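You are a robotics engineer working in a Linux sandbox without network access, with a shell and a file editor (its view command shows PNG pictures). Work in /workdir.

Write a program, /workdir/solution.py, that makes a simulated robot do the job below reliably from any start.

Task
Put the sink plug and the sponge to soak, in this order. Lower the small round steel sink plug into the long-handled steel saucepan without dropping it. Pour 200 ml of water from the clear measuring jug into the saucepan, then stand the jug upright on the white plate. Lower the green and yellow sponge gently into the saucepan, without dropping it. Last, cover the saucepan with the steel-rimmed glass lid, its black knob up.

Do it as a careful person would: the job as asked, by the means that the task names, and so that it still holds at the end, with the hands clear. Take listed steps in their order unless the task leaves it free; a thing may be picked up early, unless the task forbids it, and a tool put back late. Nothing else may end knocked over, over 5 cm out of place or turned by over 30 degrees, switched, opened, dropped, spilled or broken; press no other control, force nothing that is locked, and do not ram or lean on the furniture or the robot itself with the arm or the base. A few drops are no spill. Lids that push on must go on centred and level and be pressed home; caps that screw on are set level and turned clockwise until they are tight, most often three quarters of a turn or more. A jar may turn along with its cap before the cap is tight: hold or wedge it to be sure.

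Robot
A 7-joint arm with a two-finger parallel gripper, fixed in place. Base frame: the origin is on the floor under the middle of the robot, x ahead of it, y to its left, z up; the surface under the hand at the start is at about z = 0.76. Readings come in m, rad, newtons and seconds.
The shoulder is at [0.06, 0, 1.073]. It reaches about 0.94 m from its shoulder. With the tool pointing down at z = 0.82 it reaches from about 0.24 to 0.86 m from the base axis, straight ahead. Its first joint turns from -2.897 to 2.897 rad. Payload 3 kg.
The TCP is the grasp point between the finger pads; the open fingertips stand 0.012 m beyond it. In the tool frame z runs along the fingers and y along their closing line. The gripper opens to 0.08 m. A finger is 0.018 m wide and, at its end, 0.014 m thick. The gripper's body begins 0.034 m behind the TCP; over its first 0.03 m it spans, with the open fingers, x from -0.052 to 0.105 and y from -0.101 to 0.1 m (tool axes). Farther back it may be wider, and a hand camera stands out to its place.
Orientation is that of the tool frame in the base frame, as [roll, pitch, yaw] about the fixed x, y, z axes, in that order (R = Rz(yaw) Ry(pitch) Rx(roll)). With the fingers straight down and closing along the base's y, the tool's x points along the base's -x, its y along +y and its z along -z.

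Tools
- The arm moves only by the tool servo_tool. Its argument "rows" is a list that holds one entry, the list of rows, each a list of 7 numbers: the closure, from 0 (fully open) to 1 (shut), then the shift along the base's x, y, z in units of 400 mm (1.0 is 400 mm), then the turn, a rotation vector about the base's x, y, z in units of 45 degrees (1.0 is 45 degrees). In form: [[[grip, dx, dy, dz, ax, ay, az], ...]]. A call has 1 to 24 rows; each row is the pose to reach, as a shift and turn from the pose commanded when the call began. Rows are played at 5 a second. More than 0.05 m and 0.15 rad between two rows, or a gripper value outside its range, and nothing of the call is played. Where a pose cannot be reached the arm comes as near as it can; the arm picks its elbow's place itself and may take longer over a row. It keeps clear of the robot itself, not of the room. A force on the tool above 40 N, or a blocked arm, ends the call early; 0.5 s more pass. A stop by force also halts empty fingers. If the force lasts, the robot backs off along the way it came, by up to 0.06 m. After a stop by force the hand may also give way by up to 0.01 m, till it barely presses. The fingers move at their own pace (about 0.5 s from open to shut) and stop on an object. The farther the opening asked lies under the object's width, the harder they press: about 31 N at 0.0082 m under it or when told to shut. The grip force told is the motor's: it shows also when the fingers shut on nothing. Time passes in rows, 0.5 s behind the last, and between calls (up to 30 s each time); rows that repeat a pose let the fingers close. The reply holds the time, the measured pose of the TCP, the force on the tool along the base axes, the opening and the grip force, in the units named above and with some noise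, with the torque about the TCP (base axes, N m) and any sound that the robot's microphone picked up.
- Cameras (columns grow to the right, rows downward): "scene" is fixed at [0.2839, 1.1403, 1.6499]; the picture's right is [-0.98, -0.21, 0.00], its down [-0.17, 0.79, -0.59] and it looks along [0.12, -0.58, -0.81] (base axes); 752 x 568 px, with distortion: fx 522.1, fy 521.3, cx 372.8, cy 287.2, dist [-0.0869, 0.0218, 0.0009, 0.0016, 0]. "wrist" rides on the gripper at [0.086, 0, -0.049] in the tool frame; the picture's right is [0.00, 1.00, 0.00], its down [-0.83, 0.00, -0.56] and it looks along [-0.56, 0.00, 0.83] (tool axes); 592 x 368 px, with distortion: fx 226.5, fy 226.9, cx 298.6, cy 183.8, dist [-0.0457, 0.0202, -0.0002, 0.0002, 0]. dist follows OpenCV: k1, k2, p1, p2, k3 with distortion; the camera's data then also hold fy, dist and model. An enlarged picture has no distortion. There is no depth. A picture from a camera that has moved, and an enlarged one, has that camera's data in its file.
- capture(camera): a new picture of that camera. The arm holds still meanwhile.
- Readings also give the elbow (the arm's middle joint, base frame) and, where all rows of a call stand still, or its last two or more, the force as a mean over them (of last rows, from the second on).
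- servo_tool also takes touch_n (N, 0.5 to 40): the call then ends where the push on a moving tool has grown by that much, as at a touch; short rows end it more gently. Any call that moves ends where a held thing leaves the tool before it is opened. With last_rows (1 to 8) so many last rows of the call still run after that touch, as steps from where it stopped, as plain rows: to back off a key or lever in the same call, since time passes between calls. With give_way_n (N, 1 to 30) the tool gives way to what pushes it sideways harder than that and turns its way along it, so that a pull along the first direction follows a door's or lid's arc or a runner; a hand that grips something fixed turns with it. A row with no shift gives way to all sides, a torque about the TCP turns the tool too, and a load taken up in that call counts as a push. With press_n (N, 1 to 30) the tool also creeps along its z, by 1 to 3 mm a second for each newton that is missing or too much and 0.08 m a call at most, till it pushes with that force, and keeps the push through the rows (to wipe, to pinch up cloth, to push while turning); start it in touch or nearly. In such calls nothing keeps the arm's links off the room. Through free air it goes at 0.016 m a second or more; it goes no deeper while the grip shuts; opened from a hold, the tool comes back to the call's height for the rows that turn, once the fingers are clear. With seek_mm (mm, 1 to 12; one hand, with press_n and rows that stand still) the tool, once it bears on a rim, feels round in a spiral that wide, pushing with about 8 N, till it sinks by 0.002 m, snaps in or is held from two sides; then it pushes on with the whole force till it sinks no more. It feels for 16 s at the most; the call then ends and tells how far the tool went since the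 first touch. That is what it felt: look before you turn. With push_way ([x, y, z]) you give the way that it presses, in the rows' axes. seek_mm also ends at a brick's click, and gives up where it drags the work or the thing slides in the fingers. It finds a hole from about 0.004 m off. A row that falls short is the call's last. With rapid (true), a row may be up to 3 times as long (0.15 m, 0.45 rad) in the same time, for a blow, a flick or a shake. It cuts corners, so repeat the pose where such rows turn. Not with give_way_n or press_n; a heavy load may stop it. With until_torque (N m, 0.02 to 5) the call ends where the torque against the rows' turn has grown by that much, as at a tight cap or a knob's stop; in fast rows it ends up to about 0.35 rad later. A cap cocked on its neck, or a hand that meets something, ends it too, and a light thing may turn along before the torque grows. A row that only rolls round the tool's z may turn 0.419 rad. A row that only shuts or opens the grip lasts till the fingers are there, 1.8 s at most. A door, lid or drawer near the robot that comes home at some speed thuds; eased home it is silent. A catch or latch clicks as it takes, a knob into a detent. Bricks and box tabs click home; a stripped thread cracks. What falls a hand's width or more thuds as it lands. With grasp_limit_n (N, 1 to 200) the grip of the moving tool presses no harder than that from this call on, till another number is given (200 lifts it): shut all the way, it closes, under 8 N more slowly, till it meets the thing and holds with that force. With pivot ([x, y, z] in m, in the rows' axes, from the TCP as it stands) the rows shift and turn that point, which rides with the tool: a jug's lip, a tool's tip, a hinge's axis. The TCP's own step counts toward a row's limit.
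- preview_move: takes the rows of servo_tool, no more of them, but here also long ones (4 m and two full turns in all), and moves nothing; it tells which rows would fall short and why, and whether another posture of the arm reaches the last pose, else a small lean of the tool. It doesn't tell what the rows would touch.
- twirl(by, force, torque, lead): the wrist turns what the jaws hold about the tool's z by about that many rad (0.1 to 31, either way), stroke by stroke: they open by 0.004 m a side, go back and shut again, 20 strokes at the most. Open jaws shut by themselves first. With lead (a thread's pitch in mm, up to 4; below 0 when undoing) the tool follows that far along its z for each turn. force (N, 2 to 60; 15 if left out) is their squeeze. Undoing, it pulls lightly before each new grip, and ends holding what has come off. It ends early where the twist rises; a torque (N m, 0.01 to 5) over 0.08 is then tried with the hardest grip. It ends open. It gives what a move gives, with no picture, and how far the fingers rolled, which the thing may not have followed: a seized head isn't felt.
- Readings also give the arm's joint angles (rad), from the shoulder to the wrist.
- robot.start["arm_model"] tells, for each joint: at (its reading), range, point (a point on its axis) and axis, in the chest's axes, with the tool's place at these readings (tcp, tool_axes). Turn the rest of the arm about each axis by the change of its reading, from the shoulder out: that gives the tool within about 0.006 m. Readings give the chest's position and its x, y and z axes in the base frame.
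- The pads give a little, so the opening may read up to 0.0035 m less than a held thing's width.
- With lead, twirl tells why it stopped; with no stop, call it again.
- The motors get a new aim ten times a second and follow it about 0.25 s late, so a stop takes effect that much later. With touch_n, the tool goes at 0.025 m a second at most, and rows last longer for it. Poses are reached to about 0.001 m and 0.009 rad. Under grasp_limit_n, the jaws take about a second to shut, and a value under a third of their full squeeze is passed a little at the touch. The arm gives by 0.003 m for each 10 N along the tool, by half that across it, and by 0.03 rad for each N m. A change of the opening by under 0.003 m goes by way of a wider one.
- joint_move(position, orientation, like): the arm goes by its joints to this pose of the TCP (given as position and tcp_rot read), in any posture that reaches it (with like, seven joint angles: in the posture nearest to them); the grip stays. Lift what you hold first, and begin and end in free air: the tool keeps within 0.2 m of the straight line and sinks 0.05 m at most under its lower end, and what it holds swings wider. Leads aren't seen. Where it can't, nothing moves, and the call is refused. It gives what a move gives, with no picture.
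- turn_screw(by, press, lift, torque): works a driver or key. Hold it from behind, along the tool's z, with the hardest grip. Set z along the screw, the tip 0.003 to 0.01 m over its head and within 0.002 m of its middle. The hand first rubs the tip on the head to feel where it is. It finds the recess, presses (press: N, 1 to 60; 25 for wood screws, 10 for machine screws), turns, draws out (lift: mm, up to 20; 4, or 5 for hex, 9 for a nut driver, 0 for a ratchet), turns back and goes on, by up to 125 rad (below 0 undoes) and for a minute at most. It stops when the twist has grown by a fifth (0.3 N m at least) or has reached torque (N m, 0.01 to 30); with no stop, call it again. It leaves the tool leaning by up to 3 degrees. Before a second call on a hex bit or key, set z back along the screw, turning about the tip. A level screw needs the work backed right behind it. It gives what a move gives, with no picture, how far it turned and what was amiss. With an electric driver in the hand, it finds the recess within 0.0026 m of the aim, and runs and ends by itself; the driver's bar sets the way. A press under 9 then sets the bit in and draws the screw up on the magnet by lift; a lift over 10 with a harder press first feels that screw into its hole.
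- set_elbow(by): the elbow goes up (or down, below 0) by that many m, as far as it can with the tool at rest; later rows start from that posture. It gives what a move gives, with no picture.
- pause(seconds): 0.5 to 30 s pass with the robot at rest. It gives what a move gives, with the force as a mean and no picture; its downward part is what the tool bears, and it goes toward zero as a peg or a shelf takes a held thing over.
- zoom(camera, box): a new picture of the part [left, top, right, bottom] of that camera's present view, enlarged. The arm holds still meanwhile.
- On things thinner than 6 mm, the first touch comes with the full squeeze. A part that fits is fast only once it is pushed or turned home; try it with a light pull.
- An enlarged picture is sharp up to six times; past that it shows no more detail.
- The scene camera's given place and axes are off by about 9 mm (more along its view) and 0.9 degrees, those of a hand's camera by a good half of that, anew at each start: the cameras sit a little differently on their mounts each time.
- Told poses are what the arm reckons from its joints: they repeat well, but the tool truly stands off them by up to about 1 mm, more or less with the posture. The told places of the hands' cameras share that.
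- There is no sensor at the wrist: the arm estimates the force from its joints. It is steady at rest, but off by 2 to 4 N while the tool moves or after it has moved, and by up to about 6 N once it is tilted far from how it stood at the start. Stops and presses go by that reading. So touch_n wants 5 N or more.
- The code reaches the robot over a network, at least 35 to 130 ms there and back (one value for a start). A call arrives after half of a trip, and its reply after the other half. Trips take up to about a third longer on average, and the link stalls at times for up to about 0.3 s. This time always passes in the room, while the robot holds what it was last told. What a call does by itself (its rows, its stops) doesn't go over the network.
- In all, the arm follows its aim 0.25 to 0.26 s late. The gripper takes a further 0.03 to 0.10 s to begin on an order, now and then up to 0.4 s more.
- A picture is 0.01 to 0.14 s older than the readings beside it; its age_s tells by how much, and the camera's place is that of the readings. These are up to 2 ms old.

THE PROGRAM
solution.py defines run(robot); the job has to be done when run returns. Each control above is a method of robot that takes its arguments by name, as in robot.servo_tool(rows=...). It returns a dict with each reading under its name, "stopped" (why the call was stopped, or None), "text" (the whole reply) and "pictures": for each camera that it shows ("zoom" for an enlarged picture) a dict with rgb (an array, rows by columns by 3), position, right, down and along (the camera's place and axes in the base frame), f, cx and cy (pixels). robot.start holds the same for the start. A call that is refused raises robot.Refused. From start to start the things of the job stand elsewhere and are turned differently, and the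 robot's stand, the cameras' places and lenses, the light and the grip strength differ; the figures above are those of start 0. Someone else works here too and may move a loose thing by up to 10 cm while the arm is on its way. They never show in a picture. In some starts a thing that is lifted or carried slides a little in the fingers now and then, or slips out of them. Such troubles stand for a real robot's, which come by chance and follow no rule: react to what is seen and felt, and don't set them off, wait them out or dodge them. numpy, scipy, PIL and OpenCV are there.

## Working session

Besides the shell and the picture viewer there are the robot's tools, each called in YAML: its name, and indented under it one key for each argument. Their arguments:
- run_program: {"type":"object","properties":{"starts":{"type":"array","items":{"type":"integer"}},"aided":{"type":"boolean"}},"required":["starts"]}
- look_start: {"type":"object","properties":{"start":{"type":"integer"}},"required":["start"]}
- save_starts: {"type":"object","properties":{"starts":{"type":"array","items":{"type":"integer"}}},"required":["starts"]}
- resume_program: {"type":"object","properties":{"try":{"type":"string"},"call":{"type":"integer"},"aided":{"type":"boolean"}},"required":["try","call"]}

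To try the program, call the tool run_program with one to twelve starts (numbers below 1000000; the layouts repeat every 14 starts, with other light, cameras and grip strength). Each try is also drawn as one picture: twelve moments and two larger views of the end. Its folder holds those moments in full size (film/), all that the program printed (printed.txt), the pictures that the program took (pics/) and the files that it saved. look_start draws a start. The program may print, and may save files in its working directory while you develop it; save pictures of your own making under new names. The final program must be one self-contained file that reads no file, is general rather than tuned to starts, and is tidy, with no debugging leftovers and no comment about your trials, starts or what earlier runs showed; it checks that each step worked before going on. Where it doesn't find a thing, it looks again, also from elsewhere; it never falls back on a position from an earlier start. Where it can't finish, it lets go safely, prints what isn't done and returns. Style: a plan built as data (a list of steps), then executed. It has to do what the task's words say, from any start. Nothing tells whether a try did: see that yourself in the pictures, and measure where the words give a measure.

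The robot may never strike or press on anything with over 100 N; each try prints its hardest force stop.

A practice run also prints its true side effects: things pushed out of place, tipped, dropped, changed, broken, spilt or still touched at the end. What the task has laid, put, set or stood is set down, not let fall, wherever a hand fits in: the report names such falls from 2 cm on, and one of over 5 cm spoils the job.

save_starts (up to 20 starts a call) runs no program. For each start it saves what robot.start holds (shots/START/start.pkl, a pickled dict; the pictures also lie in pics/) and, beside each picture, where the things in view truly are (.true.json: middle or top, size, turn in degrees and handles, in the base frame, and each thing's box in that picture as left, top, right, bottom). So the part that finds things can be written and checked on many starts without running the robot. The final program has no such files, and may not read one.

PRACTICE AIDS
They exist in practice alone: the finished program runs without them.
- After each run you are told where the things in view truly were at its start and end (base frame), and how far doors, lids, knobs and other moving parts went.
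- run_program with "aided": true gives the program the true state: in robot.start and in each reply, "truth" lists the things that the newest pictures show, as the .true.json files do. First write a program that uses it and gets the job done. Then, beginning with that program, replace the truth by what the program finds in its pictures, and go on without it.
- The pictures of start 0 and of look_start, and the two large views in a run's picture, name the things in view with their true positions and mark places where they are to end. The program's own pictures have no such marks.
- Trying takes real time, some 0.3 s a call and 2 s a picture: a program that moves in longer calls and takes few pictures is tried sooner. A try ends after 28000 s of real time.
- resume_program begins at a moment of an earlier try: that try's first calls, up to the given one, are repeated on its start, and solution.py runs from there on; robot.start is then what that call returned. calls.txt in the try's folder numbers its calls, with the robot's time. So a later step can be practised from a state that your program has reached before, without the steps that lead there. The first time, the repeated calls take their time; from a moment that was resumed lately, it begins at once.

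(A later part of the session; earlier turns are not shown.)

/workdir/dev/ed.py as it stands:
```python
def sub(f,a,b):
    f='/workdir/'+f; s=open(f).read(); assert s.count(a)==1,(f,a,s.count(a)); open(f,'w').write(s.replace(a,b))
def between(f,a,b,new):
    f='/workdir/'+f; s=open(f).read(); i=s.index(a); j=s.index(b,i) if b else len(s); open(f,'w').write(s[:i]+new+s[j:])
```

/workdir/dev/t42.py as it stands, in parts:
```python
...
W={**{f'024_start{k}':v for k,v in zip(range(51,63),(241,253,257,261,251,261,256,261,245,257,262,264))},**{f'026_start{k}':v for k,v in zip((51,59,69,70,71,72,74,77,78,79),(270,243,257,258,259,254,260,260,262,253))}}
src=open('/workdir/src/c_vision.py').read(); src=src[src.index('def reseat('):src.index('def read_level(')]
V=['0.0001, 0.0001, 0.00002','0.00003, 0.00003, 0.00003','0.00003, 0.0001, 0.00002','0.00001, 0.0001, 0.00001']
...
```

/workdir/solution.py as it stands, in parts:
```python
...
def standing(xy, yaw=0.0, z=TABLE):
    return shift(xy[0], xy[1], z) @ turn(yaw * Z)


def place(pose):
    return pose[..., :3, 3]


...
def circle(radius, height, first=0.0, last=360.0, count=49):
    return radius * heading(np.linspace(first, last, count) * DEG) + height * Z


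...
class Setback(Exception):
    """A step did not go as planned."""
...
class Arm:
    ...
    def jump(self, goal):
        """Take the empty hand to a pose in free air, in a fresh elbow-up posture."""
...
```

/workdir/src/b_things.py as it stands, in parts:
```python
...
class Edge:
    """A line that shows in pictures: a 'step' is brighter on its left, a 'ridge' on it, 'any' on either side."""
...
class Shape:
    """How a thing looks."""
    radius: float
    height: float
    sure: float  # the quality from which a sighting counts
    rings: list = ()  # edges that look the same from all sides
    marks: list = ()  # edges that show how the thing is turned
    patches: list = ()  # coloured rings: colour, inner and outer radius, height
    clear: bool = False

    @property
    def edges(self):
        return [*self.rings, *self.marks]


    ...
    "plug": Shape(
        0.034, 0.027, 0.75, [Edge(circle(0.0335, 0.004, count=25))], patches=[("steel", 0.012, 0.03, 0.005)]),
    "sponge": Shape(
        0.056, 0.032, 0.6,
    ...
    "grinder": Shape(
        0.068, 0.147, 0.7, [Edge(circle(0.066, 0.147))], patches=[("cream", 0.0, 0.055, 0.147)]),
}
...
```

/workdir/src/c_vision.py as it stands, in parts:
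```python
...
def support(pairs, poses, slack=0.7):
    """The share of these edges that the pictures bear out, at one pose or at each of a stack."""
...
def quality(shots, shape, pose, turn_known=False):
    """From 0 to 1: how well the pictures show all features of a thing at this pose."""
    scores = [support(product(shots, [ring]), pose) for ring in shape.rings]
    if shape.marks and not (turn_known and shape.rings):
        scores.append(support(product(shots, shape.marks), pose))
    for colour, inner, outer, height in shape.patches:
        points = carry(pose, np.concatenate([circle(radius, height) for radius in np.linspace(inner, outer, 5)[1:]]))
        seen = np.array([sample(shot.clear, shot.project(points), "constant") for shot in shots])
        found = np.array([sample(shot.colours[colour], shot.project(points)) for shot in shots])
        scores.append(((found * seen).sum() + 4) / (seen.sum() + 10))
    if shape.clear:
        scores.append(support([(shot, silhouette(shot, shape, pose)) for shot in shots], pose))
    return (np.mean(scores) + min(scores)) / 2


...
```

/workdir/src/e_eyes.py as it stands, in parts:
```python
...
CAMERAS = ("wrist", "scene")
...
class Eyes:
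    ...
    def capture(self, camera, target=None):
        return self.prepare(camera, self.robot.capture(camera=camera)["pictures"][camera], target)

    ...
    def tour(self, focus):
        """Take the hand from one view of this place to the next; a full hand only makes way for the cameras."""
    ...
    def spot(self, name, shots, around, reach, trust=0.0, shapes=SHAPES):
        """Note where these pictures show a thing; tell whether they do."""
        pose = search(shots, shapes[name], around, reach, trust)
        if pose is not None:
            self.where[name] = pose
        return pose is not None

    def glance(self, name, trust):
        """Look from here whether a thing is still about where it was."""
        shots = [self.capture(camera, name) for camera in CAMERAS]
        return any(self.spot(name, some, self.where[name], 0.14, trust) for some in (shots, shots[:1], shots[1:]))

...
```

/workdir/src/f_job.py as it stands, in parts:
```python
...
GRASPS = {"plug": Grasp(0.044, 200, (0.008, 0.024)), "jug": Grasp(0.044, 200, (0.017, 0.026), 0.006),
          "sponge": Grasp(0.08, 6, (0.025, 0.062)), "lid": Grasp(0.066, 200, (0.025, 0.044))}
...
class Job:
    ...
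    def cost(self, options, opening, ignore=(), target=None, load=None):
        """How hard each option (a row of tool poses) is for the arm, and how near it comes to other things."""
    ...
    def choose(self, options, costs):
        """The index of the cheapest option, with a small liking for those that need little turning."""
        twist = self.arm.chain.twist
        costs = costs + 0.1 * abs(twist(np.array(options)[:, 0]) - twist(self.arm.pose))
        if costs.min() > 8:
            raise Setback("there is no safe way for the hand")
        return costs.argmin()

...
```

```bash
cd /workdir && cat src/e_eyes.py
```

```text
# ---------------------------------------------------------------- what the robot knows of the table

CAMERAS = ("wrist", "scene")
# Views of a place: the hand camera's heading and dip in degrees, and how far it stands beyond and left of the place.
VIEWS = [(0, 65, -0.22, 0), (-60, 68, -0.14, 0.22), (80, 68, -0.08, -0.24), (150, 85, -0.1, 0)]


class Eyes:
    """Takes pictures and keeps track of where the things stand and how one sits in the hand."""

    def __init__(self, robot, arm):
        self.robot, self.arm = robot, arm
        self.errors = {camera: np.zeros(6) for camera in CAMERAS}
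        self.casts = {camera: colour_cast(robot.start["pictures"][camera]) for camera in CAMERAS}
        self.where, self.held, self.seat = {}, None, None
        self.first = {camera: self.prepare(camera, robot.start["pictures"][camera]) for camera in CAMERAS}
        self.first_pose = arm.pose
        scene = self.first["scene"].picture
        self.focus = standing(scene["position"] + scene["along"] * (TABLE - scene["position"][2]) / scene["along"][2])

    def shot(self, camera, picture):
        return Shot(picture, self.errors[camera], self.casts[camera])

    def prepare(self, camera, picture, target=None):
        """A shot in which all is marked that may hide the target."""
        shot, tool = self.shot(camera, picture), self.arm.pose
        hiding = [carry(tool, finger(self.arm.width, side)) for side in (1, -1)]
        if camera == "scene":
            hiding += self.arm.outline()
        if self.held == "lid" and target != "lid":
            rim = carry(tool @ self.seat, np.stack([circle(0.074, 0.0), circle(0.074, 0.012), circle(0.094, 0.01)], 1))
            hiding += [np.r_[first, second] for first, second in zip(rim, rim[1:])]
        elif self.held not in (None, "jug", target):
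            hiding.append(carry(tool @ self.seat, bulk(self.held)))
        if target in self.where:
            distance = {name: apart(pose, shift(picture["position"])) for name, pose in self.where.items()}
            hiding += [carry(self.where[name], bulk(name)) for name in ("saucepan", "jar", "grinder")
                       if distance.get(name, np.inf) < distance[target] - 0.07]
        for points in hiding:
            shot.hide(points)
        return shot

    def capture(self, camera, target=None):
        return self.prepare(camera, self.robot.capture(camera=camera)["pictures"][camera], target)

    def pose_of(self, name):
        return self.arm.pose @ self.seat if name == self.held else self.where[name]

    @property
    def free_height(self):
        """The tool's height from which it and what it holds pass over all that stands on the table."""
        return CARRY + self.arm.pose[2, 3] - self.pose_of(self.held)[2, 3] if self.held else HOVER

    def zoom(self, camera, *names):
        """An enlarged picture of these things."""
        back = self.first_pose @ np.linalg.inv(self.arm.pose) if camera == "wrist" else np.eye(4)
        points = np.concatenate([carry(back @ self.pose_of(name), bulk(name)) for name in names])
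        pixels = self.first[camera].project(points)
        size, margin = np.flip(self.first[camera].clear.shape), 0.15 * np.ptp(pixels, axis=0).max()
        low = np.clip(pixels.min(0) - margin, 0, size - 60)
        box = np.r_[low, np.clip(pixels.max(0) + margin, low + 60, size)].astype(int).tolist()
        return self.prepare(camera, self.robot.zoom(camera=camera, box=box)["pictures"]["zoom"], self.held)

    def tour(self, focus):
        """Take the hand from one view of this place to the next; a full hand only makes way for the cameras."""
        arm, bearing = self.arm, self.arm.chain.bearing(place(focus))
        arm.rise(max(self.free_height, HOVER))
        if self.held:
            start = arm.pose
            for side in (180, 110, -110):
                arm.glide(shift(0.13 * heading(bearing + side * DEG) + 0.06 * Z) @ start, **GENTLY)
                yield
            return
        for facing, dip, *offset in VIEWS:
            pose = (standing(place(focus), bearing) @ shift(*offset, 0.5)
                    @ pointing((facing + 180) * DEG, CAMERA_DIP - dip * DEG) @ shift(-CAMERA))
            while arm.chain.strain(pose) > 2 and np.hypot(*place(pose)[:2]) > 0.5:
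                pose = shift(-0.05 * heading(arm.chain.bearing(place(pose)))) @ pose
            while np.hypot(*place(pose)[:2]) < 0.33:
                pose = shift(0.05 * heading(bearing)) @ pose
            arm.jump(pose)
            yield

    def first_sight(self, name):
        """Where one of the first pictures shows a thing best, else where the scene camera looks."""
        poses = [(shot, search([shot], SHAPES[name], self.focus, 0.4)) for shot in self.first.values()]
        sights = [(quality([shot], SHAPES[name], pose), pose) for shot, pose in poses if pose is not None]
        return best([(0.0, self.focus), *sights])

    def survey(self):
        """Look over the table from three sides, bring the cameras into agreement and find the things."""
        shots, pads, views = list(self.first.values()), [], []
        self.focus = self.where["saucepan"] if "saucepan" in self.where else self.first_sight("saucepan")
        self.where.clear()
        for _ in islice(self.tour(self.focus), 3):
            shots.append(self.capture("wrist"))
            pads += product([self.shot("wrist", shots[-1].picture)], pad_edges(self.arm.width), [self.arm.pose])
        for name in ("saucepan", "plate", "lid", "plug", "jar", "grinder"):
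            found = [(shot, name, search([shot], SHAPES[name], self.focus, 0.6)) for shot in shots]
            found = [view for view in found if view[2] is not None]
            agreeing = ([view for view in found if apart(view[2], pose) < 0.06] for *_, pose in found)
            views += max(agreeing, key=len, default=[])
        calibrate(self.errors, views, pads)
        for name in SHAPES:
            self.spot(name, shots, self.focus, 0.6)

    def spot(self, name, shots, around, reach, trust=0.0, shapes=SHAPES):
        """Note where these pictures show a thing; tell whether they do."""
        pose = search(shots, shapes[name], around, reach, trust)
        if pose is not None:
            self.where[name] = pose
        return pose is not None

    def glance(self, name, trust):
        """Look from here whether a thing is still about where it was."""
        shots = [self.capture(camera, name) for camera in CAMERAS]
        return any(self.spot(name, some, self.where[name], 0.14, trust) for some in (shots, shots[:1], shots[1:]))

    def find(self, name, trust=0.05):
        """Look for a thing from here, then from elsewhere."""
        if name in self.where and self.glance(name, trust):
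            return self.where[name]
        around = standing(place(self.where.get(name, self.focus)))
        for _ in self.tour(around):
            shots = [self.capture(camera) for camera in CAMERAS]
            if any(self.spot(name, shots, around, reach) for reach in (0.2, 0.6)):
                return self.where[name]
        raise Setback(f"the {name} is not to be seen")

    def find_placed(self, name, target, height):
        """Look whether a thing rests at this height on its target, about where it was let go."""
        expected = at_height(self.where[name], height)
        return any(self.spot(name, [self.zoom("wrist", name, target)], expected, 0.06, 0.05, PLACED)
                   for _ in chain([None], self.tour(expected)))

    def gauge(self):
        """The millilitres in the standing jug, as seen from here or else from elsewhere."""
        for _ in chain([None], self.tour(self.where["jug"])):
            for camera in CAMERAS:
                if ml := read_level(self.zoom(camera, "jug"), self.where["jug"]):
                    return ml
        raise Setback("the water's level is not to be seen")

    def sight_held(self):
        """Measure how the jug or the lid now sits in the fingers; a slide counts only where it shows clearly."""
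        tool = self.arm.pose
        pairs = [pair for camera, edges in HELD[self.held].items()
                 for pair in product([self.zoom(camera, self.held)], edges)]
        ups = tool[2, :3], self.seat[:3, 2]  # as it is held now, and as it was held upright
        slid = [shift(-depth * up) @ self.seat for up in ups for depth in np.arange(0.005, 0.014, 0.002)]
        options = [(0.45, self.seat)]
        for seats, doubt in ([self.seat], 0.0), (slid, 0.13):
            seat = reseat(pairs, tool, seats)
            options.append((support(pairs, tool @ seat) - doubt, seat))
        self.seat = best(options)

    def read_tilt(self):
        """The tilt of the pouring jug as the wet part of its floor shows it, else as it sits in the hand."""
        def contrast(points, poses, percentile):
            along = shot.response(faint(points, "step"), np.array(poses), np.zeros(1))[0][..., 0]
            return np.percentile(along, percentile, axis=1)

        pose, shot = self.pose_of("jug"), self.zoom("wrist", "jug")
        eye, offsets = shot.picture["position"], np.arange(-6, 6, 0.05) * DEG
        floors = [shift(eye) @ turn(angle * DEG * pose[:3, 1]) @ shift(-eye) @ pose for angle in np.arange(-1, 1, 0.02)]
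        floor = best([(0.15, pose), *zip(contrast(WET_ARC, floors, 10), floors)])
        lines = [floor @ shift(waterline(tilt_of(pose) + offset) * X) for offset in offsets]
        scores = contrast(WET_CHORD, lines, 50) - np.where(abs(offsets) < 1.8 * DEG, 0.0, 0.3)
        return tilt_of(pose) + best([(0.7, 0.0), *zip(scores, offsets)])
```

```bash
cd /workdir && cat src/f_job.py
```

```text
# ---------------------------------------------------------------- the job

POUR_ML = 200
ATTEMPTS = 8
YAWS = np.arange(0, 360, 10) * DEG


class Grasp(NamedTuple):
    opening: float
    squeeze: float  # newtons at most
    widths: tuple  # between which the jaws hold the thing
    entry: float = 0.0  # how far the fingers come in along the thing's x


GRASPS = {"plug": Grasp(0.044, 200, (0.008, 0.024)), "jug": Grasp(0.044, 200, (0.017, 0.026), 0.006),
          "sponge": Grasp(0.08, 6, (0.025, 0.062)), "lid": Grasp(0.066, 200, (0.025, 0.044))}
NEEDED = ("saucepan", "plate", *GRASPS)


def jug_grip(lean):
    """The handle's top pinched with the fingertips braced against the wall, so that the jug cannot swivel."""
    return shift(0.0555 + 0.0105 * np.cos(lean) + 0.009 * np.sin(lean), 0, 0.127) @ pointing(0, lean)


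def pouring(pan, yaw, tilt):
    """The jug at this tilt with its lip over the saucepan, as low as its belly allows."""
    height = PAN_RIM + np.interp(tilt / DEG, (0, 30, 50, 58, 70), (0.217, 0.115, 0.057, 0.045, 0.035))
    return standing(place(pan), yaw) @ shift(0.033, 0, height) @ turn(-tilt * Y) @ shift(-JUG_LIP)


def pours(pan, seat):
    """The tool's ways of tipping the jug, from each side of the saucepan."""
    return [[pouring(pan, yaw, tilt * DEG) @ np.linalg.inv(seat) for tilt in (0, 30, 50, 76)] for yaw in YAWS]


def descents(target, height, seat):
    """The tool's ways of lowering a thing, level, onto the middle of another."""
    return [[standing(place(target), yaw, z) @ np.linalg.inv(seat) for z in (CARRY, TABLE + height)] for yaw in YAWS]


class Job:
    """The steps of the job and their checks. Each step can be begun anew after a setback."""

    def __init__(self, robot):
        self.arm = Arm(robot)
        self.eyes = Eyes(robot, self.arm)
        self.taken_from = self.full_ml = self.left_ml = None
        self.offsets = {}  # of the placed things from the middles of their targets

    def cost(self, options, opening, ignore=(), target=None, load=None):
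        """How hard each option (a row of tool poses) is for the arm, and how near it comes to other things."""
        options = np.array(options)
        hand = carry(options, np.r_[HAND, HAND_CAMERA, finger(opening, 1), finger(opening, -1)])
        points = hand if load is None else np.concatenate([hand, carry(options, load)], 2)
        others = np.concatenate([posts(name, pose)[1 if name == target else 0:]
                                 for name, pose in self.eyes.where.items() if name not in ignore])
        offsets = points[..., None, :] - others[:, :3]
        room = np.maximum(np.hypot(offsets[..., 0], offsets[..., 1]) - others[:, 3], offsets[..., 2]).min((1, 2, 3))
        return self.arm.chain.strain(options).max(1) + np.interp(room, (-0.1, 0.003, 0.012, 0.03), (100, 5, 1, 0))

    def choose(self, options, costs):
        """The index of the cheapest option, with a small liking for those that need little turning."""
        twist = self.arm.chain.twist
        costs = costs + 0.1 * abs(twist(np.array(options)[:, 0]) - twist(self.arm.pose))
        if costs.min() > 8:
            raise Setback("there is no safe way for the hand")
        return costs.argmin()

    def holds(self, name):
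        low, high = GRASPS[name].widths
        return low < self.arm.width < high and self.arm.reading["finger_force"] > 1.2

    def check_hold(self):
        if not self.holds(self.eyes.held):
            raise Setback(f"the {self.eyes.held} left the tool")

    def confirm(self, name, trust):
        """Look whether a thing is still at its place, if need be from elsewhere; give the little that it is off."""
        arm, here, old = self.arm, self.arm.pose, self.eyes.where[name]
        new = self.eyes.find(name, trust)
        period = {"jug": 2 * np.pi, "sponge": np.pi}.get(name, 1e-9)
        angle = (yaw_of(new) - yaw_of(old) + period / 2) % period - period / 2
        if apart(new, old) > 0.007 or abs(angle) > 0.15:
            raise Setback(f"the {name} is not where the hand went")
        if gap(here, arm.pose)[0] > 0.005:
            arm.swing(at_height(here, self.eyes.free_height), **GENTLY)
            arm.glide(here, **GENTLY)
        return shift(place(new)) @ turn(angle * Z) @ shift(-place(old))

    def watch(self, name):
        """Glance at a thing just under the hand, which may hide it, in case it is being moved."""
        old = self.eyes.where[name]
        if self.eyes.glance(name, 0.15) and apart(self.eyes.where[name], old) > 0.01:
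            raise Setback(f"the {name} is no longer under the hand")
        self.eyes.where[name] = old

    def hover(self, name, grips, dislikes):
        """Take the hand over a thing for the best of these grips (tool poses in its frame); give the tool's goal."""
        pose = self.eyes.where[name]
        options = [[pose @ grip, at_height(pose @ grip, HOVER)] for grip in grips]
        goal, above = options[self.choose(options, self.cost(options, GRASPS[name].opening, [name]) + dislikes)]
        self.arm.jump(above)
        return self.confirm(name, 0.05) @ goal

    def pick(self, name, grips, dislikes):
        """Take a thing by the best of these grips, and lift it."""
        arm, eyes, grasp = self.arm, self.eyes, GRASPS[name]
        if eyes.held == name:
            return
        goal, pose = self.hover(name, grips, dislikes), eyes.where[name]
        arm.opening, back = grasp.opening, shift(grasp.entry * pose[:3, 0])
        arm.glide(at_height(back @ goal, HOVER - 0.03), shift(0.04 * Z) @ back @ goal)
        self.confirm(name, 0.15)
        if arm.glide(back @ goal, goal, touch=12):
            arm.glide(back @ arm.pose)
            raise Setback(f"the fingers met something on their way to the {name}")
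        arm.shut(grasp.squeeze)
        if not self.holds(name):
            arm.open(grasp.opening)
            arm.glide(back @ arm.pose)
            raise Setback(f"the fingers missed the {name}")
        del eyes.where[name]
        eyes.held, eyes.seat, self.taken_from = name, np.linalg.inv(arm.pose) @ pose, pose
        free = shift(0.012 * Z - 1.5 * place(back)) @ goal
        arm.glide(free, at_height(free, eyes.free_height), **GENTLY)
        self.check_hold()

    def bring(self, target, ways, ignore=(), **pace):
        """Carry what is held to the start of the best of ways(the target's pose); give that way's index."""
        arm, eyes = self.arm, self.eyes
        options, load = ways(eyes.where[target]), carry(eyes.seat, bulk(eyes.held))
        index = self.choose(options, self.cost(options, arm.width + 0.02, ignore, target, load))
        arm.swing(options[index][0], **pace)
        self.check_hold()
        self.confirm(target, 0.05)
        return index

    def set_down(self, goal, target=None):
        """Lower what is held till it is felt to stand at this pose."""
        arm, goal = self.arm, goal @ np.linalg.inv(self.eyes.seat)
        arm.glide(shift(0.025 * Z) @ goal, speed=0.1, spin=0.4)
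        if target:
            self.watch(target)
        for _ in range(3):
            arm.glide(shift(-0.012 * Z) @ goal, speed=0.012, touch=6)
            if arm.pose[2, 3] < goal[2, 3] + 0.004:
                break

    def release(self, opening):
        eyes, pose = self.eyes, self.arm.pose @ self.eyes.seat
        eyes.where[eyes.held], eyes.held = standing(place(pose), yaw_of(pose)), None
        self.arm.open(opening)

    def get_clear(self):
        """Note if a thing has left the fingers, and raise the hand over all that stands on the table."""
        arm, eyes = self.arm, self.eyes
        if eyes.held:
            arm.pause(2)
            if not self.holds(eyes.held):
                self.release(0.03)
        arm.rise(eyes.free_height)

    def let_go(self):
        """Put what is held back where it was taken from."""
        if self.eyes.held:
            self.arm.swing(at_height(self.taken_from, CARRY) @ np.linalg.inv(self.eyes.seat), **GENTLY)
            self.set_down(self.taken_from)
            self.release(min(GRASPS[self.eyes.held].opening + 0.01, 0.08))
        self.arm.rise(HOVER + 0.1)

    def survey(self):
        self.eyes.survey()
        for name in NEEDED:
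            if name not in self.eyes.where:
                self.eyes.find(name)

    def put_plug(self):
        """The hand is wider than the saucepan, so it dips in at one side, rolled so that one end of it goes in too."""
        arm, eyes = self.arm, self.eyes
        choices = lattice(YAWS, np.array([0, -15, 15]) * DEG)
        self.pick("plug", [shift(0.026 * Z) @ pointing(*choice) for choice in choices], 8 * abs(choices[:, 1]))

        def dips(pan):
            rolled = pointing() @ turn(-16 * DEG * X) @ turn(3 * DEG * Y)
            return [[standing(place(pan), yaw) @ shift(0, -aside, z) @ rolled
                     for aside, z in ((0.034, CARRY - TABLE + 0.03), (0.034, 0.09), (0.038, 0.07), (0.038, 0.044))]
                    for yaw in YAWS]

        index = self.bring("saucepan", dips)
        above, rim, inside, floor = dips(eyes.where["saucepan"])[index]
        arm.glide(above, rim, speed=0.1)
        self.watch("saucepan")
        arm.glide(inside, shift(-0.002 * Z) @ floor, speed=0.02, touch=7)
        if arm.pose[2, 3] > floor[2, 3] + 0.008:
            raise Setback("the hand does not get down into the saucepan")
        self.release(0.03)
        arm.glide(inside, rim, speed=0.05)

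    def jug_grips(self):
        """The grips on the jug, and how ill the lean of each suits the saucepan and the plate."""
        where, leans, dislikes = self.eyes.where, np.array([10, 16, 22, 28, 34]) * DEG, []
        for seat in (np.linalg.inv(jug_grip(lean)) for lean in leans):
            ways = {"saucepan": pours(where["saucepan"], seat), "plate": descents(where["plate"], PLATE_WELL, seat)}
            dislikes.append(sum(self.cost(ways[target], 0.044, ["jug"], target, carry(seat, bulk("jug"))).min()
                                for target in ways))
        return [jug_grip(lean) for lean in leans], dislikes + leans - min(dislikes)

    def gauge(self):
        self.hover("jug", *self.jug_grips())
        self.full_ml = self.left_ml = self.eyes.gauge()
        print(f"The jug holds about {self.full_ml:.0f} ml.")

    def take_jug(self):
        self.pick("jug", *self.jug_grips())
        self.eyes.sight_held()

    def pour(self):
        """Tip the jug just so far that it keeps all but the wanted amount."""
        arm, eyes = self.arm, self.eyes

        def tip(goal, spin):
            tilts = np.linspace(tilt_of(eyes.pose_of("jug")), goal, 12)[1:]
            arm.glide(*(pouring(pan, yaw, tilt) @ np.linalg.inv(eyes.seat) for tilt in tilts), speed=0.13, spin=spin)

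        self.take_jug()
        yaw = YAWS[self.bring("saucepan", lambda pan: pours(pan, eyes.seat), **GENTLY)]
        pan = eyes.where["saucepan"]
        last = tilt_leaving(self.full_ml - POUR_ML)
        try:
            shown = tilt_leaving(self.left_ml) - 7 * DEG
            tip(shown, 0.4)
            eyes.sight_held()
            shown = max(shown, tilt_of(eyes.pose_of("jug")))
            self.watch("saucepan")
            for _ in range(5):
                tip(tilt_of(eyes.pose_of("jug")) + 0.8 * (last - shown), 0.12)
                arm.pause(3)
                eyes.sight_held()
                shown = eyes.read_tilt()
                self.left_ml = min(self.left_ml, tilted_ml(shown))
                if self.has_poured(6):
                    break
        finally:
            tip(0, 0.4)
        print(f"Poured about {self.full_ml - self.left_ml:.0f} ml.")

    def stand_jug(self):
        arm, eyes = self.arm, self.eyes
        self.take_jug()
        yaw = YAWS[self.bring("plate", lambda plate: descents(plate, PLATE_WELL, eyes.seat), **GENTLY)]
        self.set_down(standing(place(eyes.where["plate"]), yaw, TABLE + PLATE_WELL), "plate")
        self.release(0.055)
        arm.glide(shift(0.005 * heading(yaw)) @ arm.pose)

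    def put_sponge(self):
        """The hand stays over the rim, so the sponge is laid aslant, one end in the water and one on the plug."""
        arm, eyes = self.arm, self.eyes
        side = np.arctan2(self.offsets["plug"][1], self.offsets["plug"][0])

        def dips(pan, flip):
            return [[standing(place(pan) + self.offsets["plug"], side + angle * DEG, z) @ shift(-0.017 * X)
                     @ pointing(flip) for z in (HOVER, TABLE + PAN_RIM - 0.032)] for angle in (0, 6, -6)]

        awkward = {flip: self.cost(dips(eyes.where["saucepan"], flip), 0.07, ["plug", "sponge"], "saucepan").min()
                   for flip in (0, np.pi)}
        choices = lattice((0, np.pi), awkward, (1, 0.5, 0))
        grips = [turn(end * Z) @ shift(0.028 * slant, 0, 0.029) @ pointing(0, 22 * DEG * slant) @ turn(flip * Z)
                 for end, flip, slant in choices]
        self.pick("sponge", grips, [awkward[flip] + 2 * (1 - slant) for _, flip, slant in choices])
        flips = [flip for flip in awkward if eyes.seat[0, 3] * np.cos(flip) < 0.005]

        def ways(pan):
            return [way for flip in flips for way in dips(pan, flip)]

        index = self.bring("saucepan", ways, ["plug"])
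        above, floor = ways(eyes.where["saucepan"])[index]
        arm.glide(above, shift(0.02 * Z) @ floor, speed=0.1)
        self.watch("saucepan")
        arm.glide(floor, speed=0.02, touch=7)
        self.release(0.072)

    def draw_lid(self, distance):
        """Press the fingertips on the near side of the lid's flat rim and slide it towards the robot."""
        arm, lid = self.arm, self.eyes.where["lid"]
        bearing = arm.chain.bearing(place(lid))
        rim = turn((bearing - yaw_of(lid)) * Z) @ shift(-0.081, 0, 0.026) @ pointing(0, -30 * DEG)
        goal, arm.opening = self.hover("lid", [rim], 0), 0.015
        arm.glide(shift(0.02 * Z) @ goal, **GENTLY)
        arm.glide(shift(-0.01 * Z) @ goal, speed=0.012, touch=6)
        pulls = distance * np.clip(np.linspace(-0.2, 1, 24), 0, 1)
        arm.play([shift(-pull * heading(bearing)) @ arm.pose for pull in pulls], press_n=12, push_way=[0, 0, -1])
        arm.play([shift(0.02 * Z) @ arm.pose] * 2)
        arm.rise(HOVER)
        self.eyes.find("lid")

    def put_lid(self):
        eyes = self.eyes
        too_far = apart(eyes.pose_of("lid"), shift(self.arm.chain.points[0])) - REACH
        if too_far > 0 and not eyes.held:
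            self.draw_lid(too_far + 0.03)
        choices = lattice(YAWS, np.array([0, 10, 20, 30]) * DEG)
        self.pick("lid", [shift(0.05 * Z) @ pointing(*choice) for choice in choices], 2 * abs(choices[:, 1]))
        yaw = YAWS[self.bring("saucepan", lambda pan: descents(pan, LID_SEAT, eyes.seat), ["saucepan"])]
        eyes.sight_held()
        self.set_down(standing(place(eyes.where["saucepan"]), yaw, TABLE + LID_SEAT), "saucepan")
        self.release(0.066)

    def knows(self, *names):
        return all(name in self.eyes.where for name in names)

    def knows_level(self):
        return self.full_ml is not None

    def has_poured(self, slack):
        return self.full_ml - self.left_ml > POUR_ML - slack

    def is_placed(self, name, target, height, slack):
        """Look whether a thing rests at this height within slack of its target's middle."""
        eyes, where = self.eyes, self.eyes.where
        if eyes.held or apart(where[name], where[target]) > 0.1 or not eyes.find_placed(name, target, TABLE + height):
            return False
        self.offsets[name] = place(where[name]) - place(where[target])
        return apart(where[name], where[target]) < slack

    def is_clear(self):
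        return not self.eyes.held and self.arm.pose[2, 3] > HOVER + 0.09


class Step(NamedTuple):
    words: str
    action: Callable
    check: Callable
    wanted: tuple = ()


PLAN = [
    Step("find the things", Job.survey, Job.knows, NEEDED),
    Step("lower the plug into the saucepan", Job.put_plug, Job.is_placed, ("plug", "saucepan", PAN_FLOOR, 0.06)),
    Step("read the jug's level", Job.gauge, Job.knows_level),
    Step(f"pour {POUR_ML} ml into the saucepan", Job.pour, Job.has_poured, (10,)),
    Step("stand the jug on the plate", Job.stand_jug, Job.is_placed, ("jug", "plate", PLATE_WELL, 0.025)),
    Step("lower the sponge into the saucepan", Job.put_sponge, Job.is_placed, ("sponge", "saucepan", PAN_FLOOR, 0.06)),
    Step("cover the saucepan with the lid", Job.put_lid, Job.is_placed, ("lid", "saucepan", LID_SEAT, 0.006)),
    Step("take the hand away", Job.let_go, Job.is_clear),
]


def achieve(robot, job, step):
    """Work at a step till its check holds; tell whether it came to that."""
    for attempts_left in range(ATTEMPTS, -1, -1):
        try:
            job.get_clear()
            if step.check(job, *step.wanted):
                return True
            if attempts_left:
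                step.action(job)
        except (Setback, robot.Refused) as reason:
            print(f"Setback in '{step.words}': {reason}.")
    return False


def run(robot):
    job = Job(robot)
    for number, step in enumerate(PLAN):
        if not achieve(robot, job, step):
            undone = PLAN[number:-1] if achieve(robot, job, PLAN[-1]) else PLAN[number:]
            print("Not done:", "; ".join(step.words for step in undone))
            return
    print("All steps are done.")
```

```bash
cd /workdir && cat src/d_arm.py; cat dev/t59.py; echo ------; cat dev/t60.py; echo -----; cat dev/surveys.py; echo ----; cat dev/ed.py; echo ---; cat dev/hook.py; ls dev | tail -40
```

```text
# ---------------------------------------------------------------- the arm

HOVER = TABLE + 0.24  # from here up the empty hand may move freely
CARRY = TABLE + 0.165  # the underside of a carried thing passes over all that stands on the table
REACH = 0.875  # up to here from the shoulder's axis the hand can grip a thing from above
GENTLY = {"speed": 0.13, "spin": 0.45}


class Setback(Exception):
    """A step did not go as planned."""


def pointing(yaw=0.0, lean=0.0):
    """The tool pointing down with its camera on the side of this yaw, and leaning over to that side."""
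    return turn(yaw * Z) @ turn(lean * Y) @ turn(np.pi * X)


def at_height(pose, z):
    return shift(0, 0, z - pose[2, 3]) @ pose


class Chain:
    """The arm's kinematics, for many postures at once."""

    def __init__(self, start):
        model, chest = start["arm_model"], np.array(start["chest position"])
        self.rest, self.tcp = np.array(model["at"]), model["tcp"] + chest
        self.points, self.axes = model["point"] + chest, np.array(model["axis"])
        self.tool = Rotation.from_matrix(np.transpose(model["tool_axes"])).as_matrix()
        self.low, self.high = (np.array(model["range"]) + [0.06, -0.06]).T
        self.low[3] = 0.68  # short of the stretched elbow

    def forward(self, joints):
        """The tool's places and axes, and those of the joints."""
        rotation, offset, points, axes = np.tile(np.eye(3), (len(joints), 1, 1)), 0, [], []
        for point, axis, angles in zip(self.points, self.axes, (joints - self.rest).T):
            points.append(rotation @ point + offset)
            axes.append(rotation @ axis)
            rotation = rotation @ Rotation.from_rotvec(angles[:, None] * axis).as_matrix()
            offset = points[-1] - rotation @ point
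        return rotation @ self.tcp + offset, rotation @ self.tool, np.stack(points, 1), np.stack(axes, 1)

    def bearing(self, points):
        away = points - self.points[0]
        return np.arctan2(away[..., 1], away[..., 0])

    def twist(self, poses):
        """How far the hand is turned against the arm, counted within the last joint's range."""
        angle = np.arctan2(poses[..., 1, 1], poses[..., 0, 1]) - np.pi / 2 - self.bearing(place(poses))
        return (angle + 125 * DEG) % (2 * np.pi) - 125 * DEG

    def solve(self, poses):
        """Elbow-up postures for these poses, and by how much each falls short."""
        joints = np.tile([0, 0.3, 0, 1.8, 0, 1.0, 0], (len(poses), 1))
        joints[:, 0], joints[:, 6] = self.bearing(place(poses)), -self.twist(poses)
        for _ in range(30):
            joints = np.clip(joints, self.low, self.high)
            tcp, rotation, points, axes = self.forward(joints)
            error = np.c_[place(poses) - tcp, 0.3 * rotvec(poses[:, :3, :3] @ rotation.swapaxes(1, 2))]
            jacobian = np.concatenate([np.cross(axes, tcp[:, None] - points), 0.3 * axes], 2)
            ease = np.tile([1, 1, 0.3, 1, 1, 1, 1], (len(poses), 1))[..., None]
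            for _ in range(2):
                moving = jacobian * ease
                step = (ease * moving @ np.linalg.solve(moving.swapaxes(1, 2) @ moving + 1e-4 * np.eye(6),
                                                        error[..., None]))[..., 0]
                ease[(joints <= self.low) & (step < 0) | (joints >= self.high) & (step > 0)] = 0
            joints = joints + step / np.maximum(1, abs(step).max(1, keepdims=True) / 0.3)
        return np.clip(joints, self.low, self.high), np.linalg.norm(error, axis=1)

    def strain(self, poses):
        """0 for an easy pose, about 1 for one at a joint's limit, and far more for one out of reach."""
        joints, short = self.solve(poses.reshape(-1, 4, 4))
        room = np.minimum(joints - self.low, self.high - joints).min(1)
        return (np.clip(1 - room / 0.35, 0, 1) + 1000 * short).reshape(poses.shape[:-2])


class Arm:
    """Moves of the tool, each reckoned from where the tool was last measured."""

    def __init__(self, robot):
        self.robot, self.reading, self.chain = robot, robot.start, Chain(robot.start)
        self.opening = 0.08

    @property
    def pose(self):
        return shift(self.reading["position"]) @ turn(Rotation.from_euler("xyz", self.reading["tcp_rot"]).as_rotvec())

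    @property
    def width(self):
        return self.reading["grip_width"]

    def play(self, poses, **options):
        """Pass through these poses, five a second; give the reason if the move was stopped."""
        here = self.pose
        rows = [[1 - self.opening / 0.08, *(place(pose) - place(here)) / 0.4,
                 *rotvec(pose[:3, :3] @ here[:3, :3].T) / (45 * DEG)] for pose in poses]
        self.reading = self.robot.servo_tool(rows=[np.array(rows).tolist()], **options)
        return self.reading["stopped"]

    def glide(self, *goals, speed=0.22, spin=0.7, touch=None):
        """Ease through these poses at no more than this speed and spin; tell whether a touch ended the move."""
        path = [self.pose, *goals]
        seconds = np.cumsum([0, *(max(np.divide(gap(*leg), (speed, spin))) + 1e-6 for leg in zip(path, goals))])
        calls = int(seconds[-1] // 3) + 1
        ticks = np.linspace(0, 1, int(7.5 * seconds[-1] / calls) + 3)[1:]
        for call in range(calls):
            shares = np.interp((call + ticks ** 2 * (3 - 2 * ticks)) / calls * seconds[-1], seconds, range(len(path)))
            legs = np.minimum(shares.astype(int), len(goals) - 1)
            stop = self.play([blend(path[leg], path[leg + 1], share - leg) for leg, share in zip(legs, shares)],
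                             **({"touch_n": touch} if touch else {}))
            if stop and touch and "left the tool" not in stop:
                return True
            if stop:
                raise Setback(stop)
        distance, angle = gap(self.pose, goals[-1])
        if distance > 0.008 or angle > 0.06:
            raise Setback("the arm did not reach its goal")
        return False

    def swing(self, goal, **pace):
        """Glide to a pose, turning the hand the way round that the last joint allows."""
        here, twist, bearing = self.pose, self.chain.twist, self.chain.bearing
        angle = twist(goal) + bearing(place(goal)) - twist(here) - bearing(place(here))

        def turned(pose, by):
            return shift(place(pose)) @ turn(by * Z) @ shift(-place(pose)) @ pose

        self.glide(blend(turned(here, angle / 2), turned(goal, -angle / 2), 0.5), goal, **pace)

    def jump(self, goal):
        """Take the empty hand to a pose in free air, in a fresh elbow-up posture."""
        try:
            self.reading = self.robot.joint_move(
                position=place(goal).tolist(), like=self.chain.solve(goal[None])[0][0].tolist(),
                orientation=Rotation.from_matrix(goal[:3, :3]).as_euler("xyz").tolist())
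        except self.robot.Refused:
            self.swing(goal)
        if self.reading["stopped"]:
            raise Setback(self.reading["stopped"])

    def rise(self, height):
        if self.pose[2, 3] < height - 0.005:
            self.glide(at_height(self.pose, height), **GENTLY)

    def pause(self, seconds):
        self.reading = self.robot.pause(seconds=seconds)

    def open(self, opening):
        self.opening = opening
        self.play([self.pose] * 3)

    def shut(self, squeeze):
        self.opening = 0.0
        self.play([self.pose] * 12, grasp_limit_n=squeeze)

    def outline(self):
        """Clouds of points, each round one part of the arm."""
        joints = self.chain.forward(np.array([self.reading["joint angles"]]))[2][0]
        spine = [joints[0] - 0.33 * Z, *joints[[0, 2, 3, 5]], *carry(self.pose, np.outer([-0.24, -0.15], Z))]
        ball = lattice(*[(-1, -0.4, 0.4, 1)] * 3)
        ball *= 0.065 / np.linalg.norm(ball, axis=1, keepdims=True)
        return [carry(self.pose, HAND), carry(self.pose, HAND_CAMERA),
                *(np.r_[ball + first, ball + second] for first, second in zip(spine, spine[1:]))]


from lib import *
from types import SimpleNamespace as NS
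run,s=sys.argv[1],int(sys.argv[1].split('start')[1])
st=pickle.load(open(f'/workdir/shots/{s}/start.pkl','rb')); P=[]
for f in sorted(glob.glob(f'/workdir/runs/{run}/pics/*_wrist.json'))[1:4]:
    d={k:np.array(v) if isinstance(v,list) else v for k,v in json.load(open(f)).items()}; d['rgb']=cv2.imread(f[:-4]+'png')[...,::-1].copy(); P.append(d)
it=iter(P); job=Job(NS(start=st,capture=lambda camera:{'pictures':{'wrist':next(it)}})); e=job.eyes; e.tour=lambda f:iter(range(3))
e.survey(); T=start_truth(s); shots=[*e.first.values(),*(e.prepare('wrist',p) for p in P)]
print({k:v*1000 for k,v in e.errors.items()},e.casts)
for n,p in e.where.items(): print(n,place(p)[:2].round(3).tolist(),'yaw %.0f'%(yaw_of(p)/DEG),'err %.4f'%apart(p,T[n]) if n in T else '','q %.2f'%quality(shots,SHAPES[n],p),'true q %.2f'%quality(shots,SHAPES[n],T[n]) if n in T else '')
for W in(dict(e.where),T):
    e.where=W; p=W['plug']; ch=lattice(YAWS,np.array([0,-15,15])*DEG); o=[[p@shift(.026*Z)@pointing(*c),at_height(p@shift(.026*Z)@pointing(*c),HOVER)] for c in ch]; print('cost',(job.cost(o,.044,['plug'])+8*abs(ch[:,1])).min())
    if W is not T: mont([draw(sh,sum((lines(n,p) for n,p in W.items()),[]),1) for sh in shots],'/workdir/view/a.png',3,520)
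pickle.dump([dict(sh.picture,cam='scene' if sh is e.first['scene'] else 'wrist',err=sh.error,clear=np.packbits(sh.clear>0)) for sh in shots],open(f'/workdir/runs/{run}/survey.pkl','wb'))
------
from surveys import *
import lib
from multiprocessing import Pool
cv2.setNumThreads(1)
def one(r):
    shots,T=survey(r); out={}
    for n in (sys.argv[1:] or SHAPES):
        seen=[]; lib.best=lambda o:seen.extend(o[1:]); search(shots,SHAPES[n],T['saucepan'],.6)
        out[n]=(max([q for q,p in seen if apart(p,T[n])<.03],default=0),*max([(q,tuple(place(np.linalg.inv(T['saucepan'])@p)[:2].round(2).tolist())) for q,p in seen if apart(p,T[n])>=.03],default=(0,())),r.split('start')[1])
    return out
if __name__=='__main__':
    R=Pool(2).map(one,all_surveys()); print(len(R))
    for n in R[0]:
        A=[r[n] for r in R]; print(n,'sure',SHAPES[n].sure,'| true low',*['%.2f@%s'%(a[0],a[3]) for a in sorted(A)[:4]],'| false high',*['%.2f%s(%.2f)@%s'%(a[1],a[2],a[0],a[3]) for a in sorted(A,key=lambda a:-a[1])[:4]])
-----
from lib import *
import os
def all_surveys():
    out={}
    for f in sorted(glob.glob('/workdir/runs/0[2-9]*/shots.pkl')):
        d=os.path.dirname(f); r=os.path.basename(d)
        if '034'<=r[:3]<='038': continue
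        if not os.path.exists(d+'/survey.pkl'): pickle.dump(pickle.load(open(f,'rb'))[:5],open(d+'/survey.pkl','wb'))
    for f in sorted(glob.glob('/workdir/runs/*/survey.pkl')): r=f.split('/')[-2]; out[int(r.split('start')[1])]=r
    return list(out.values())
def survey(r):
    S=pickle.load(open(f'/workdir/runs/{r}/survey.pkl','rb')); casts={d['cam']:colour_cast(d) for d in S[:2]}; out=[]
    for d in S:
        s=Shot(d,d['err'],casts[d['cam']]); s.clear=np.unpackbits(d['clear'])[:s.clear.size].reshape(s.clear.shape).astype(np.float32); out.append(s)
    T=start_truth(int(r.split('start')[1])%14); T.setdefault('jar',T['saucepan']@shift(-.345,.015,0))
    return out,T
----
def sub(f,a,b):
    f='/workdir/'+f; s=open(f).read(); assert s.count(a)==1,(f,a,s.count(a)); open(f,'w').write(s.replace(a,b))
def between(f,a,b,new):
    f='/workdir/'+f; s=open(f).read(); i=s.index(a); j=s.index(b,i) if b else len(s); open(f,'w').write(s[:i]+new+s[j:])
---


# ======== development hook
import pickle, time, traceback
_run = run
_NAMES={'saucepan':'saucepan','plate':'side plate','lid':'saucepan lid','plug':'plug','sponge':'sponge','jug':'measuring jug','jar':'storage jar lid'}
class _Spy:
    def __init__(s,r): s.r=r; s.start=r.start; s.Refused=r.Refused; s.log=open('log.txt','w'); s.truth={t['name']:t for t in r.start.get('truth') or []}; s.n=0; s.t0=time.time(); s.shots=[]; s.held=None
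    def w(s,*a): print(*a,file=s.log,flush=True)
    def __getattr__(s,name):
        def f(**kw):
            try: r=getattr(s.r,name)(**kw)
            except s.Refused as e: s.w('REFUSED',name,e); raise
            s.n+=1
            if name in('capture','zoom'):
                for t in r.get('truth') or []:
                    o=s.truth.get(t['name'])
                    if o and t['name']!=_NAMES.get(s.held) and 'centre' in t and np.linalg.norm(np.subtract(o['centre'],t['centre']))>0.003: s.w('MOVED',t['name'],o['centre'],o.get('yaw'),'->',t['centre'],t.get('yaw'),t.get('tilt'))
                    s.truth[t['name']]=t
                    e=s.__dict__.get('eyes')
                    if e and e.held and t['name']==_NAMES[e.held]:
                        c=carry(e.seat,np.array([[{'jug':.0153}.get(e.held,0),0,SHAPES[e.held].height/2]]))[0]
                        s.w('   SEAT',e.held,np.round((carry(np.linalg.inv(e.arm.pose),np.array([t['centre']]))[0]-c)*1000,1).tolist(),'tilt',t.get('tilt'),'mine %.1f'%(tilt_of(e.pose_of(e.held))/DEG))
            else:
                extra=[l for l in r['text'].split('\n') if any(k in l for k in('reach','sound','heard','thud','clink'))]
                s.w(f"  #{s.n} {name} n={len(kw['rows'][0]) if 'rows' in kw else ''} t={r['t']} p={r['position']} rot={r['tcp_rot']} F={r['contact_force']} w={r['grip_width']} {r['finger_force']} q={np.round(r['joint angles'],2).tolist()}",r['stopped'] or '',*extra)
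            return r
        return f
def _fmt(v):
    if isinstance(v,np.ndarray) and v.shape==(4,4): return f"<{np.round(place(v),4).tolist()} yaw {yaw_of(v)/DEG:.1f} tilt {np.arccos(np.clip(v[2,2],-1,1))/DEG:.1f}>"
    if isinstance(v,tuple): return '('+', '.join(map(_fmt,v))+')'
    if isinstance(v,(float,np.floating)): return f"{v:.3f}"
    return str(v) if isinstance(v,(str,int,bool,np.bool_,np.integer,type(None))) else '.'
def run(robot):
    spy=_Spy(robot)
    def wrap(cls,name,after=None):
        old=getattr(cls,name)
        def new(self,*a,**k):
            r=old(self,*a,**k)
            spy.w(name,_fmt(a),'->',_fmt(r),after(self,a,r) if after else '',f'[{time.time()-spy.t0:.0f}s]'); return r
        setattr(cls,name,new)
    def tr(name,pose):
        t=spy.truth.get(_NAMES.get(name))
        if not t or pose is None: return ''
        c=carry(pose,np.array([[{'saucepan':.083,'jug':.0153}.get(name,0),0,{'saucepan':.0485}.get(name,SHAPES[name].height/2)]]))[0]
        return f"err {np.round((c-t['centre'])*1000,1).tolist()} true yaw {t.get('yaw')} tilt {t.get('tilt')}"
    global search, support, achieve, print
    _search,_support,_achieve,_print=search,support,achieve,print
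    def support(*a,**k):
        spy.last=_support(*a,**k); return spy.last
    def search(shots,shape,around,reach,trust=0.0):
        r=_search(shots,shape,around,reach,trust); name,kind=[(n,k) for k,T in(('',SHAPES),('PLACED',PLACED)) for n in T if T[n] is shape][0]
        spy.w('   search',name+kind,[getattr(s,'id',-1) for s in shots],trust,_fmt(r),'q=%.2f'%quality(shots,shape,around if r is None else r,trust>0),tr(name,r)); return r
    def achieve(robot,job,step):
        spy.w('STEP',step.words,f'[{time.time()-spy.t0:.0f}s]'); return _achieve(robot,job,step)
    def print(*a,**k):
        _print(*a,**k)
        if 'file' not in k: spy.w('PRINT',*a)
    _prep=Eyes.prepare
    def prep(self,camera,picture,target=None):
        s=_prep(self,camera,picture,target); s.id=len(spy.shots); d=dict(picture); rd=self.arm.reading; spy.eyes=self
        d.update(cam=camera,tag=str(target),tcp=rd['position'],rot=rd['tcp_rot'],q=rd['joint angles'],width=rd['grip_width'],truth=list(spy.truth.values()),clear=np.packbits(s.clear>0),err=s.error,held=self.held,seat=self.seat,where=dict(self.where),call=spy.n); spy.shots.append(d); spy.w('   shot',s.id,camera,target); return s
    Eyes.prepare=prep
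    _holds=Job.holds
    def holds(self,name): spy.held=name; return _holds(self,name)
    Job.holds=holds
    wrap(Eyes,'sight_held',lambda s,a,r:'%.2f '%spy.last+f'sh{len(spy.shots)-2} '+_fmt(s.arm.pose@s.seat)+' grip '+_fmt(np.linalg.inv(s.seat))+' '+tr(s.held,s.arm.pose@s.seat))
    wrap(Eyes,'survey',lambda s,a,r:str({k:np.round(v*1000,1).tolist() for k,v in s.errors.items()})+' '.join(n+' '+tr(n,p) for n,p in s.where.items()))
    wrap(Eyes,'read_tilt',lambda s,a,r:f'{r/DEG:.1f} deg {tilted_ml(r):.0f} ml')
    wrap(Job,'choose',lambda s,a,r:f"cost {a[1][r]:.2f} twist {s.arm.chain.twist(np.array(a[0][r][0]))/DEG:.0f}")
    def extra(s,a,r):
        if a[0]=='jug':
            for c in s.errors: s.zoom(c,'jug')
            return f'LEVELSHOTS {len(spy.shots)-2}'
        return ''
    wrap(Eyes,'find_placed',extra)
    try: _run(spy)
    except Exception: spy.w(traceback.format_exc()); _print(traceback.format_exc()[-600:])
    finally: pickle.dump(spy.shots,open('shots.pkl','wb'))
t4.py
t40.py
t41.py
t42.py
t43.py
t44.py
t45.py
t46.py
t47.py
t48.py
t49.py
t5.py
t50.py
t51.py
t52.py
t53.py
t54.py
t55.py
t56.py
t57.py
t58.py
t59.py
t6.py
t60.py
t61.py
t62.py
t7.py
t8.py
t9.py
tilts.pkl
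tilts2.pkl
tt.pkl
v.py
w.py
water.py
weigh.py
weigh2.py
weighed.pkl
weights.py
x1.npy
```

```bash
cd /workdir/dev && cat > e63.py <<'EOF'
from ed import *
sub('src/b_things.py','''    patches: list = ()  # coloured rings: colour, inner and outer radius, height
''','''    patches: list = ()  # coloured rings: colour, inner and outer radius, height
    details: list = ()  # small edges that tell the thing from others like it
''')
sub('src/b_things.py','''        0.034, 0.027, 0.75, [Edge(circle(0.0335, 0.004, count=25))], patches=[("steel", 0.012, 0.03, 0.005)]),
''','''        0.034, 0.027, 0.7, [Edge(circle(0.0335, 0.004, count=25))], patches=[("steel", 0.012, 0.03, 0.005)],
        details=[Edge(circle(0.005, 0.004, count=13), "any", contrast=0.15)]),
''')
sub('src/b_things.py','0.068, 0.147, 0.7, ','0.068, 0.147, 0.62, ')
sub('src/c_vision.py','''    scores = [support(product(shots, [ring]), pose) for ring in shape.rings]
''','''    scores = [support(product(shots, [edge]), pose) for edge in (*shape.rings, *shape.details)]
''')
between('src/e_eyes.py','    def find(self, name','    def find_placed','''    def seek(self, name):
        """Look for a thing from one view after the other, first near where it was."""
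        around = standing(place(self.where.get(name, self.focus)))
        for _ in self.tour(around):
            shots = [self.capture(camera) for camera in CAMERAS]
            if any(self.spot(name, shots, around, reach) for reach in (0.2, 0.6)):
                return
        raise Setback(f"the {name} is not to be seen")

    def find(self, name, trust=0.05):
        """Look for a thing from here, then from elsewhere."""
        if name not in self.where or not self.glance(name, trust):
            self.seek(name)
        return self.where[name]

''')
sub('src/f_job.py','''        goal, above = options[self.choose(options, self.cost(options, GRASPS[name].opening, [name]) + dislikes)]
        self.arm.jump(above)
''','''        try:
            goal, above = options[self.choose(options, self.cost(options, GRASPS[name].opening, [name]) + dislikes)]
        except Setback:
            self.eyes.seek(name)
            raise
        self.arm.jump(above)
''')
EOF
python e63.py; cat lib.py | head -20; cd ..; cat src/*.py > solution.py; cd dev; python t59.py 043_start3016; python t60.py plug grinder
```

```text
import glob,pickle,sys,json,time
sys.path.insert(0,'/workdir/dev')
from mont import mont
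exec(compile(''.join(open(f).read() for f in sorted(glob.glob('/workdir/src/*.py'))),'solution','exec'))
np.set_printoptions(precision=2,suppress=True,linewidth=170)
NAMES={'saucepan':'saucepan','plate':'side plate','lid':'saucepan lid','plug':'plug','sponge':'sponge','jug':'measuring jug','jar':'storage jar lid'}
def tposes(things):
    T={t['name']:t for t in things}; out={}
    for k,n in NAMES.items():
        if n not in T: continue
        t=T[n]
        if k=='sponge':
            c=np.array(t['corners'])[:,:2]; d=[c[i]-c[0] for i in (1,2,3)]; d.sort(key=np.linalg.norm); yaw=np.arctan2(d[1][1],d[1][0])
        else: yaw=t['yaw']*DEG
        out[k]=standing(t['centre'],yaw)@shift({'saucepan':-0.083,'jug':-0.0153}.get(k,0),0,0)
    if 'saucepan' in out: out['grinder']=out['saucepan']@shift(.15,.25,0)
    return out
def start_truth(s):
    o={}
    for c in('wrist','scene'): o.update(tposes(json.load(open(f'/workdir/shots/{s}/pics/000_{c}.true.json'))['things']))
{'wrist': array([ 3.54, -2.14,  2.43, -2.36,  4.6 , -1.6 ]), 'scene': array([ -3.08,   0.94,  -5.67, -15.59,   7.45, -25.21])} {'wrist': array([1.02, 1.  , 0.97], dtype=float32), 'scene': array([1.02, 1.  , 0.98], dtype=float32)}
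saucepan [0.401, 0.599] yaw -0 err 0.0010 q 0.89 true q 0.89
plate [0.284, 0.823] yaw -1 err 0.0011 q 0.95 true q 0.95
lid [0.678, 0.393] yaw -1 err 0.0017 q 0.89 true q 0.88
plug [0.232, 0.487] yaw -1 err 0.0010 q 0.81 true q 0.80
sponge [0.051, 0.475] yaw 16 err 0.0009 q 0.76 true q 0.76
jug [0.21, 0.619] yaw 1 err 0.0012 q 0.71 true q 0.72
jar [0.055, 0.615] yaw -1 err 0.0005 q 0.89 true q 0.88
grinder [0.551, 0.848] yaw -1 err 0.0024 q 0.70 true q 0.70
cost 0.49891036776477904
cost 0.5003630222130366
51
plug sure 0.7 | true low 0.81@3016 0.83@2019 0.85@78 0.85@65 | false high 0.75(-0.5, 0.18)(0.83)@2019 0.71(-0.51, 0.18)(0.81)@3016 0.69(-0.51, 0.18)(0.86)@54 0.68(-0.5, 0.18)(0.87)@2050
grinder sure 0.62 | true low 0.70@65 0.70@3016 0.73@50 0.75@33 | false high 0.53(-0.01, 0.47)(0.87)@46 0.51(-0.11, 0.45)(0.84)@71 0.51(-0.06, 0.44)(0.82)@64 0.51(-0.19, -0.45)(0.82)@78
```

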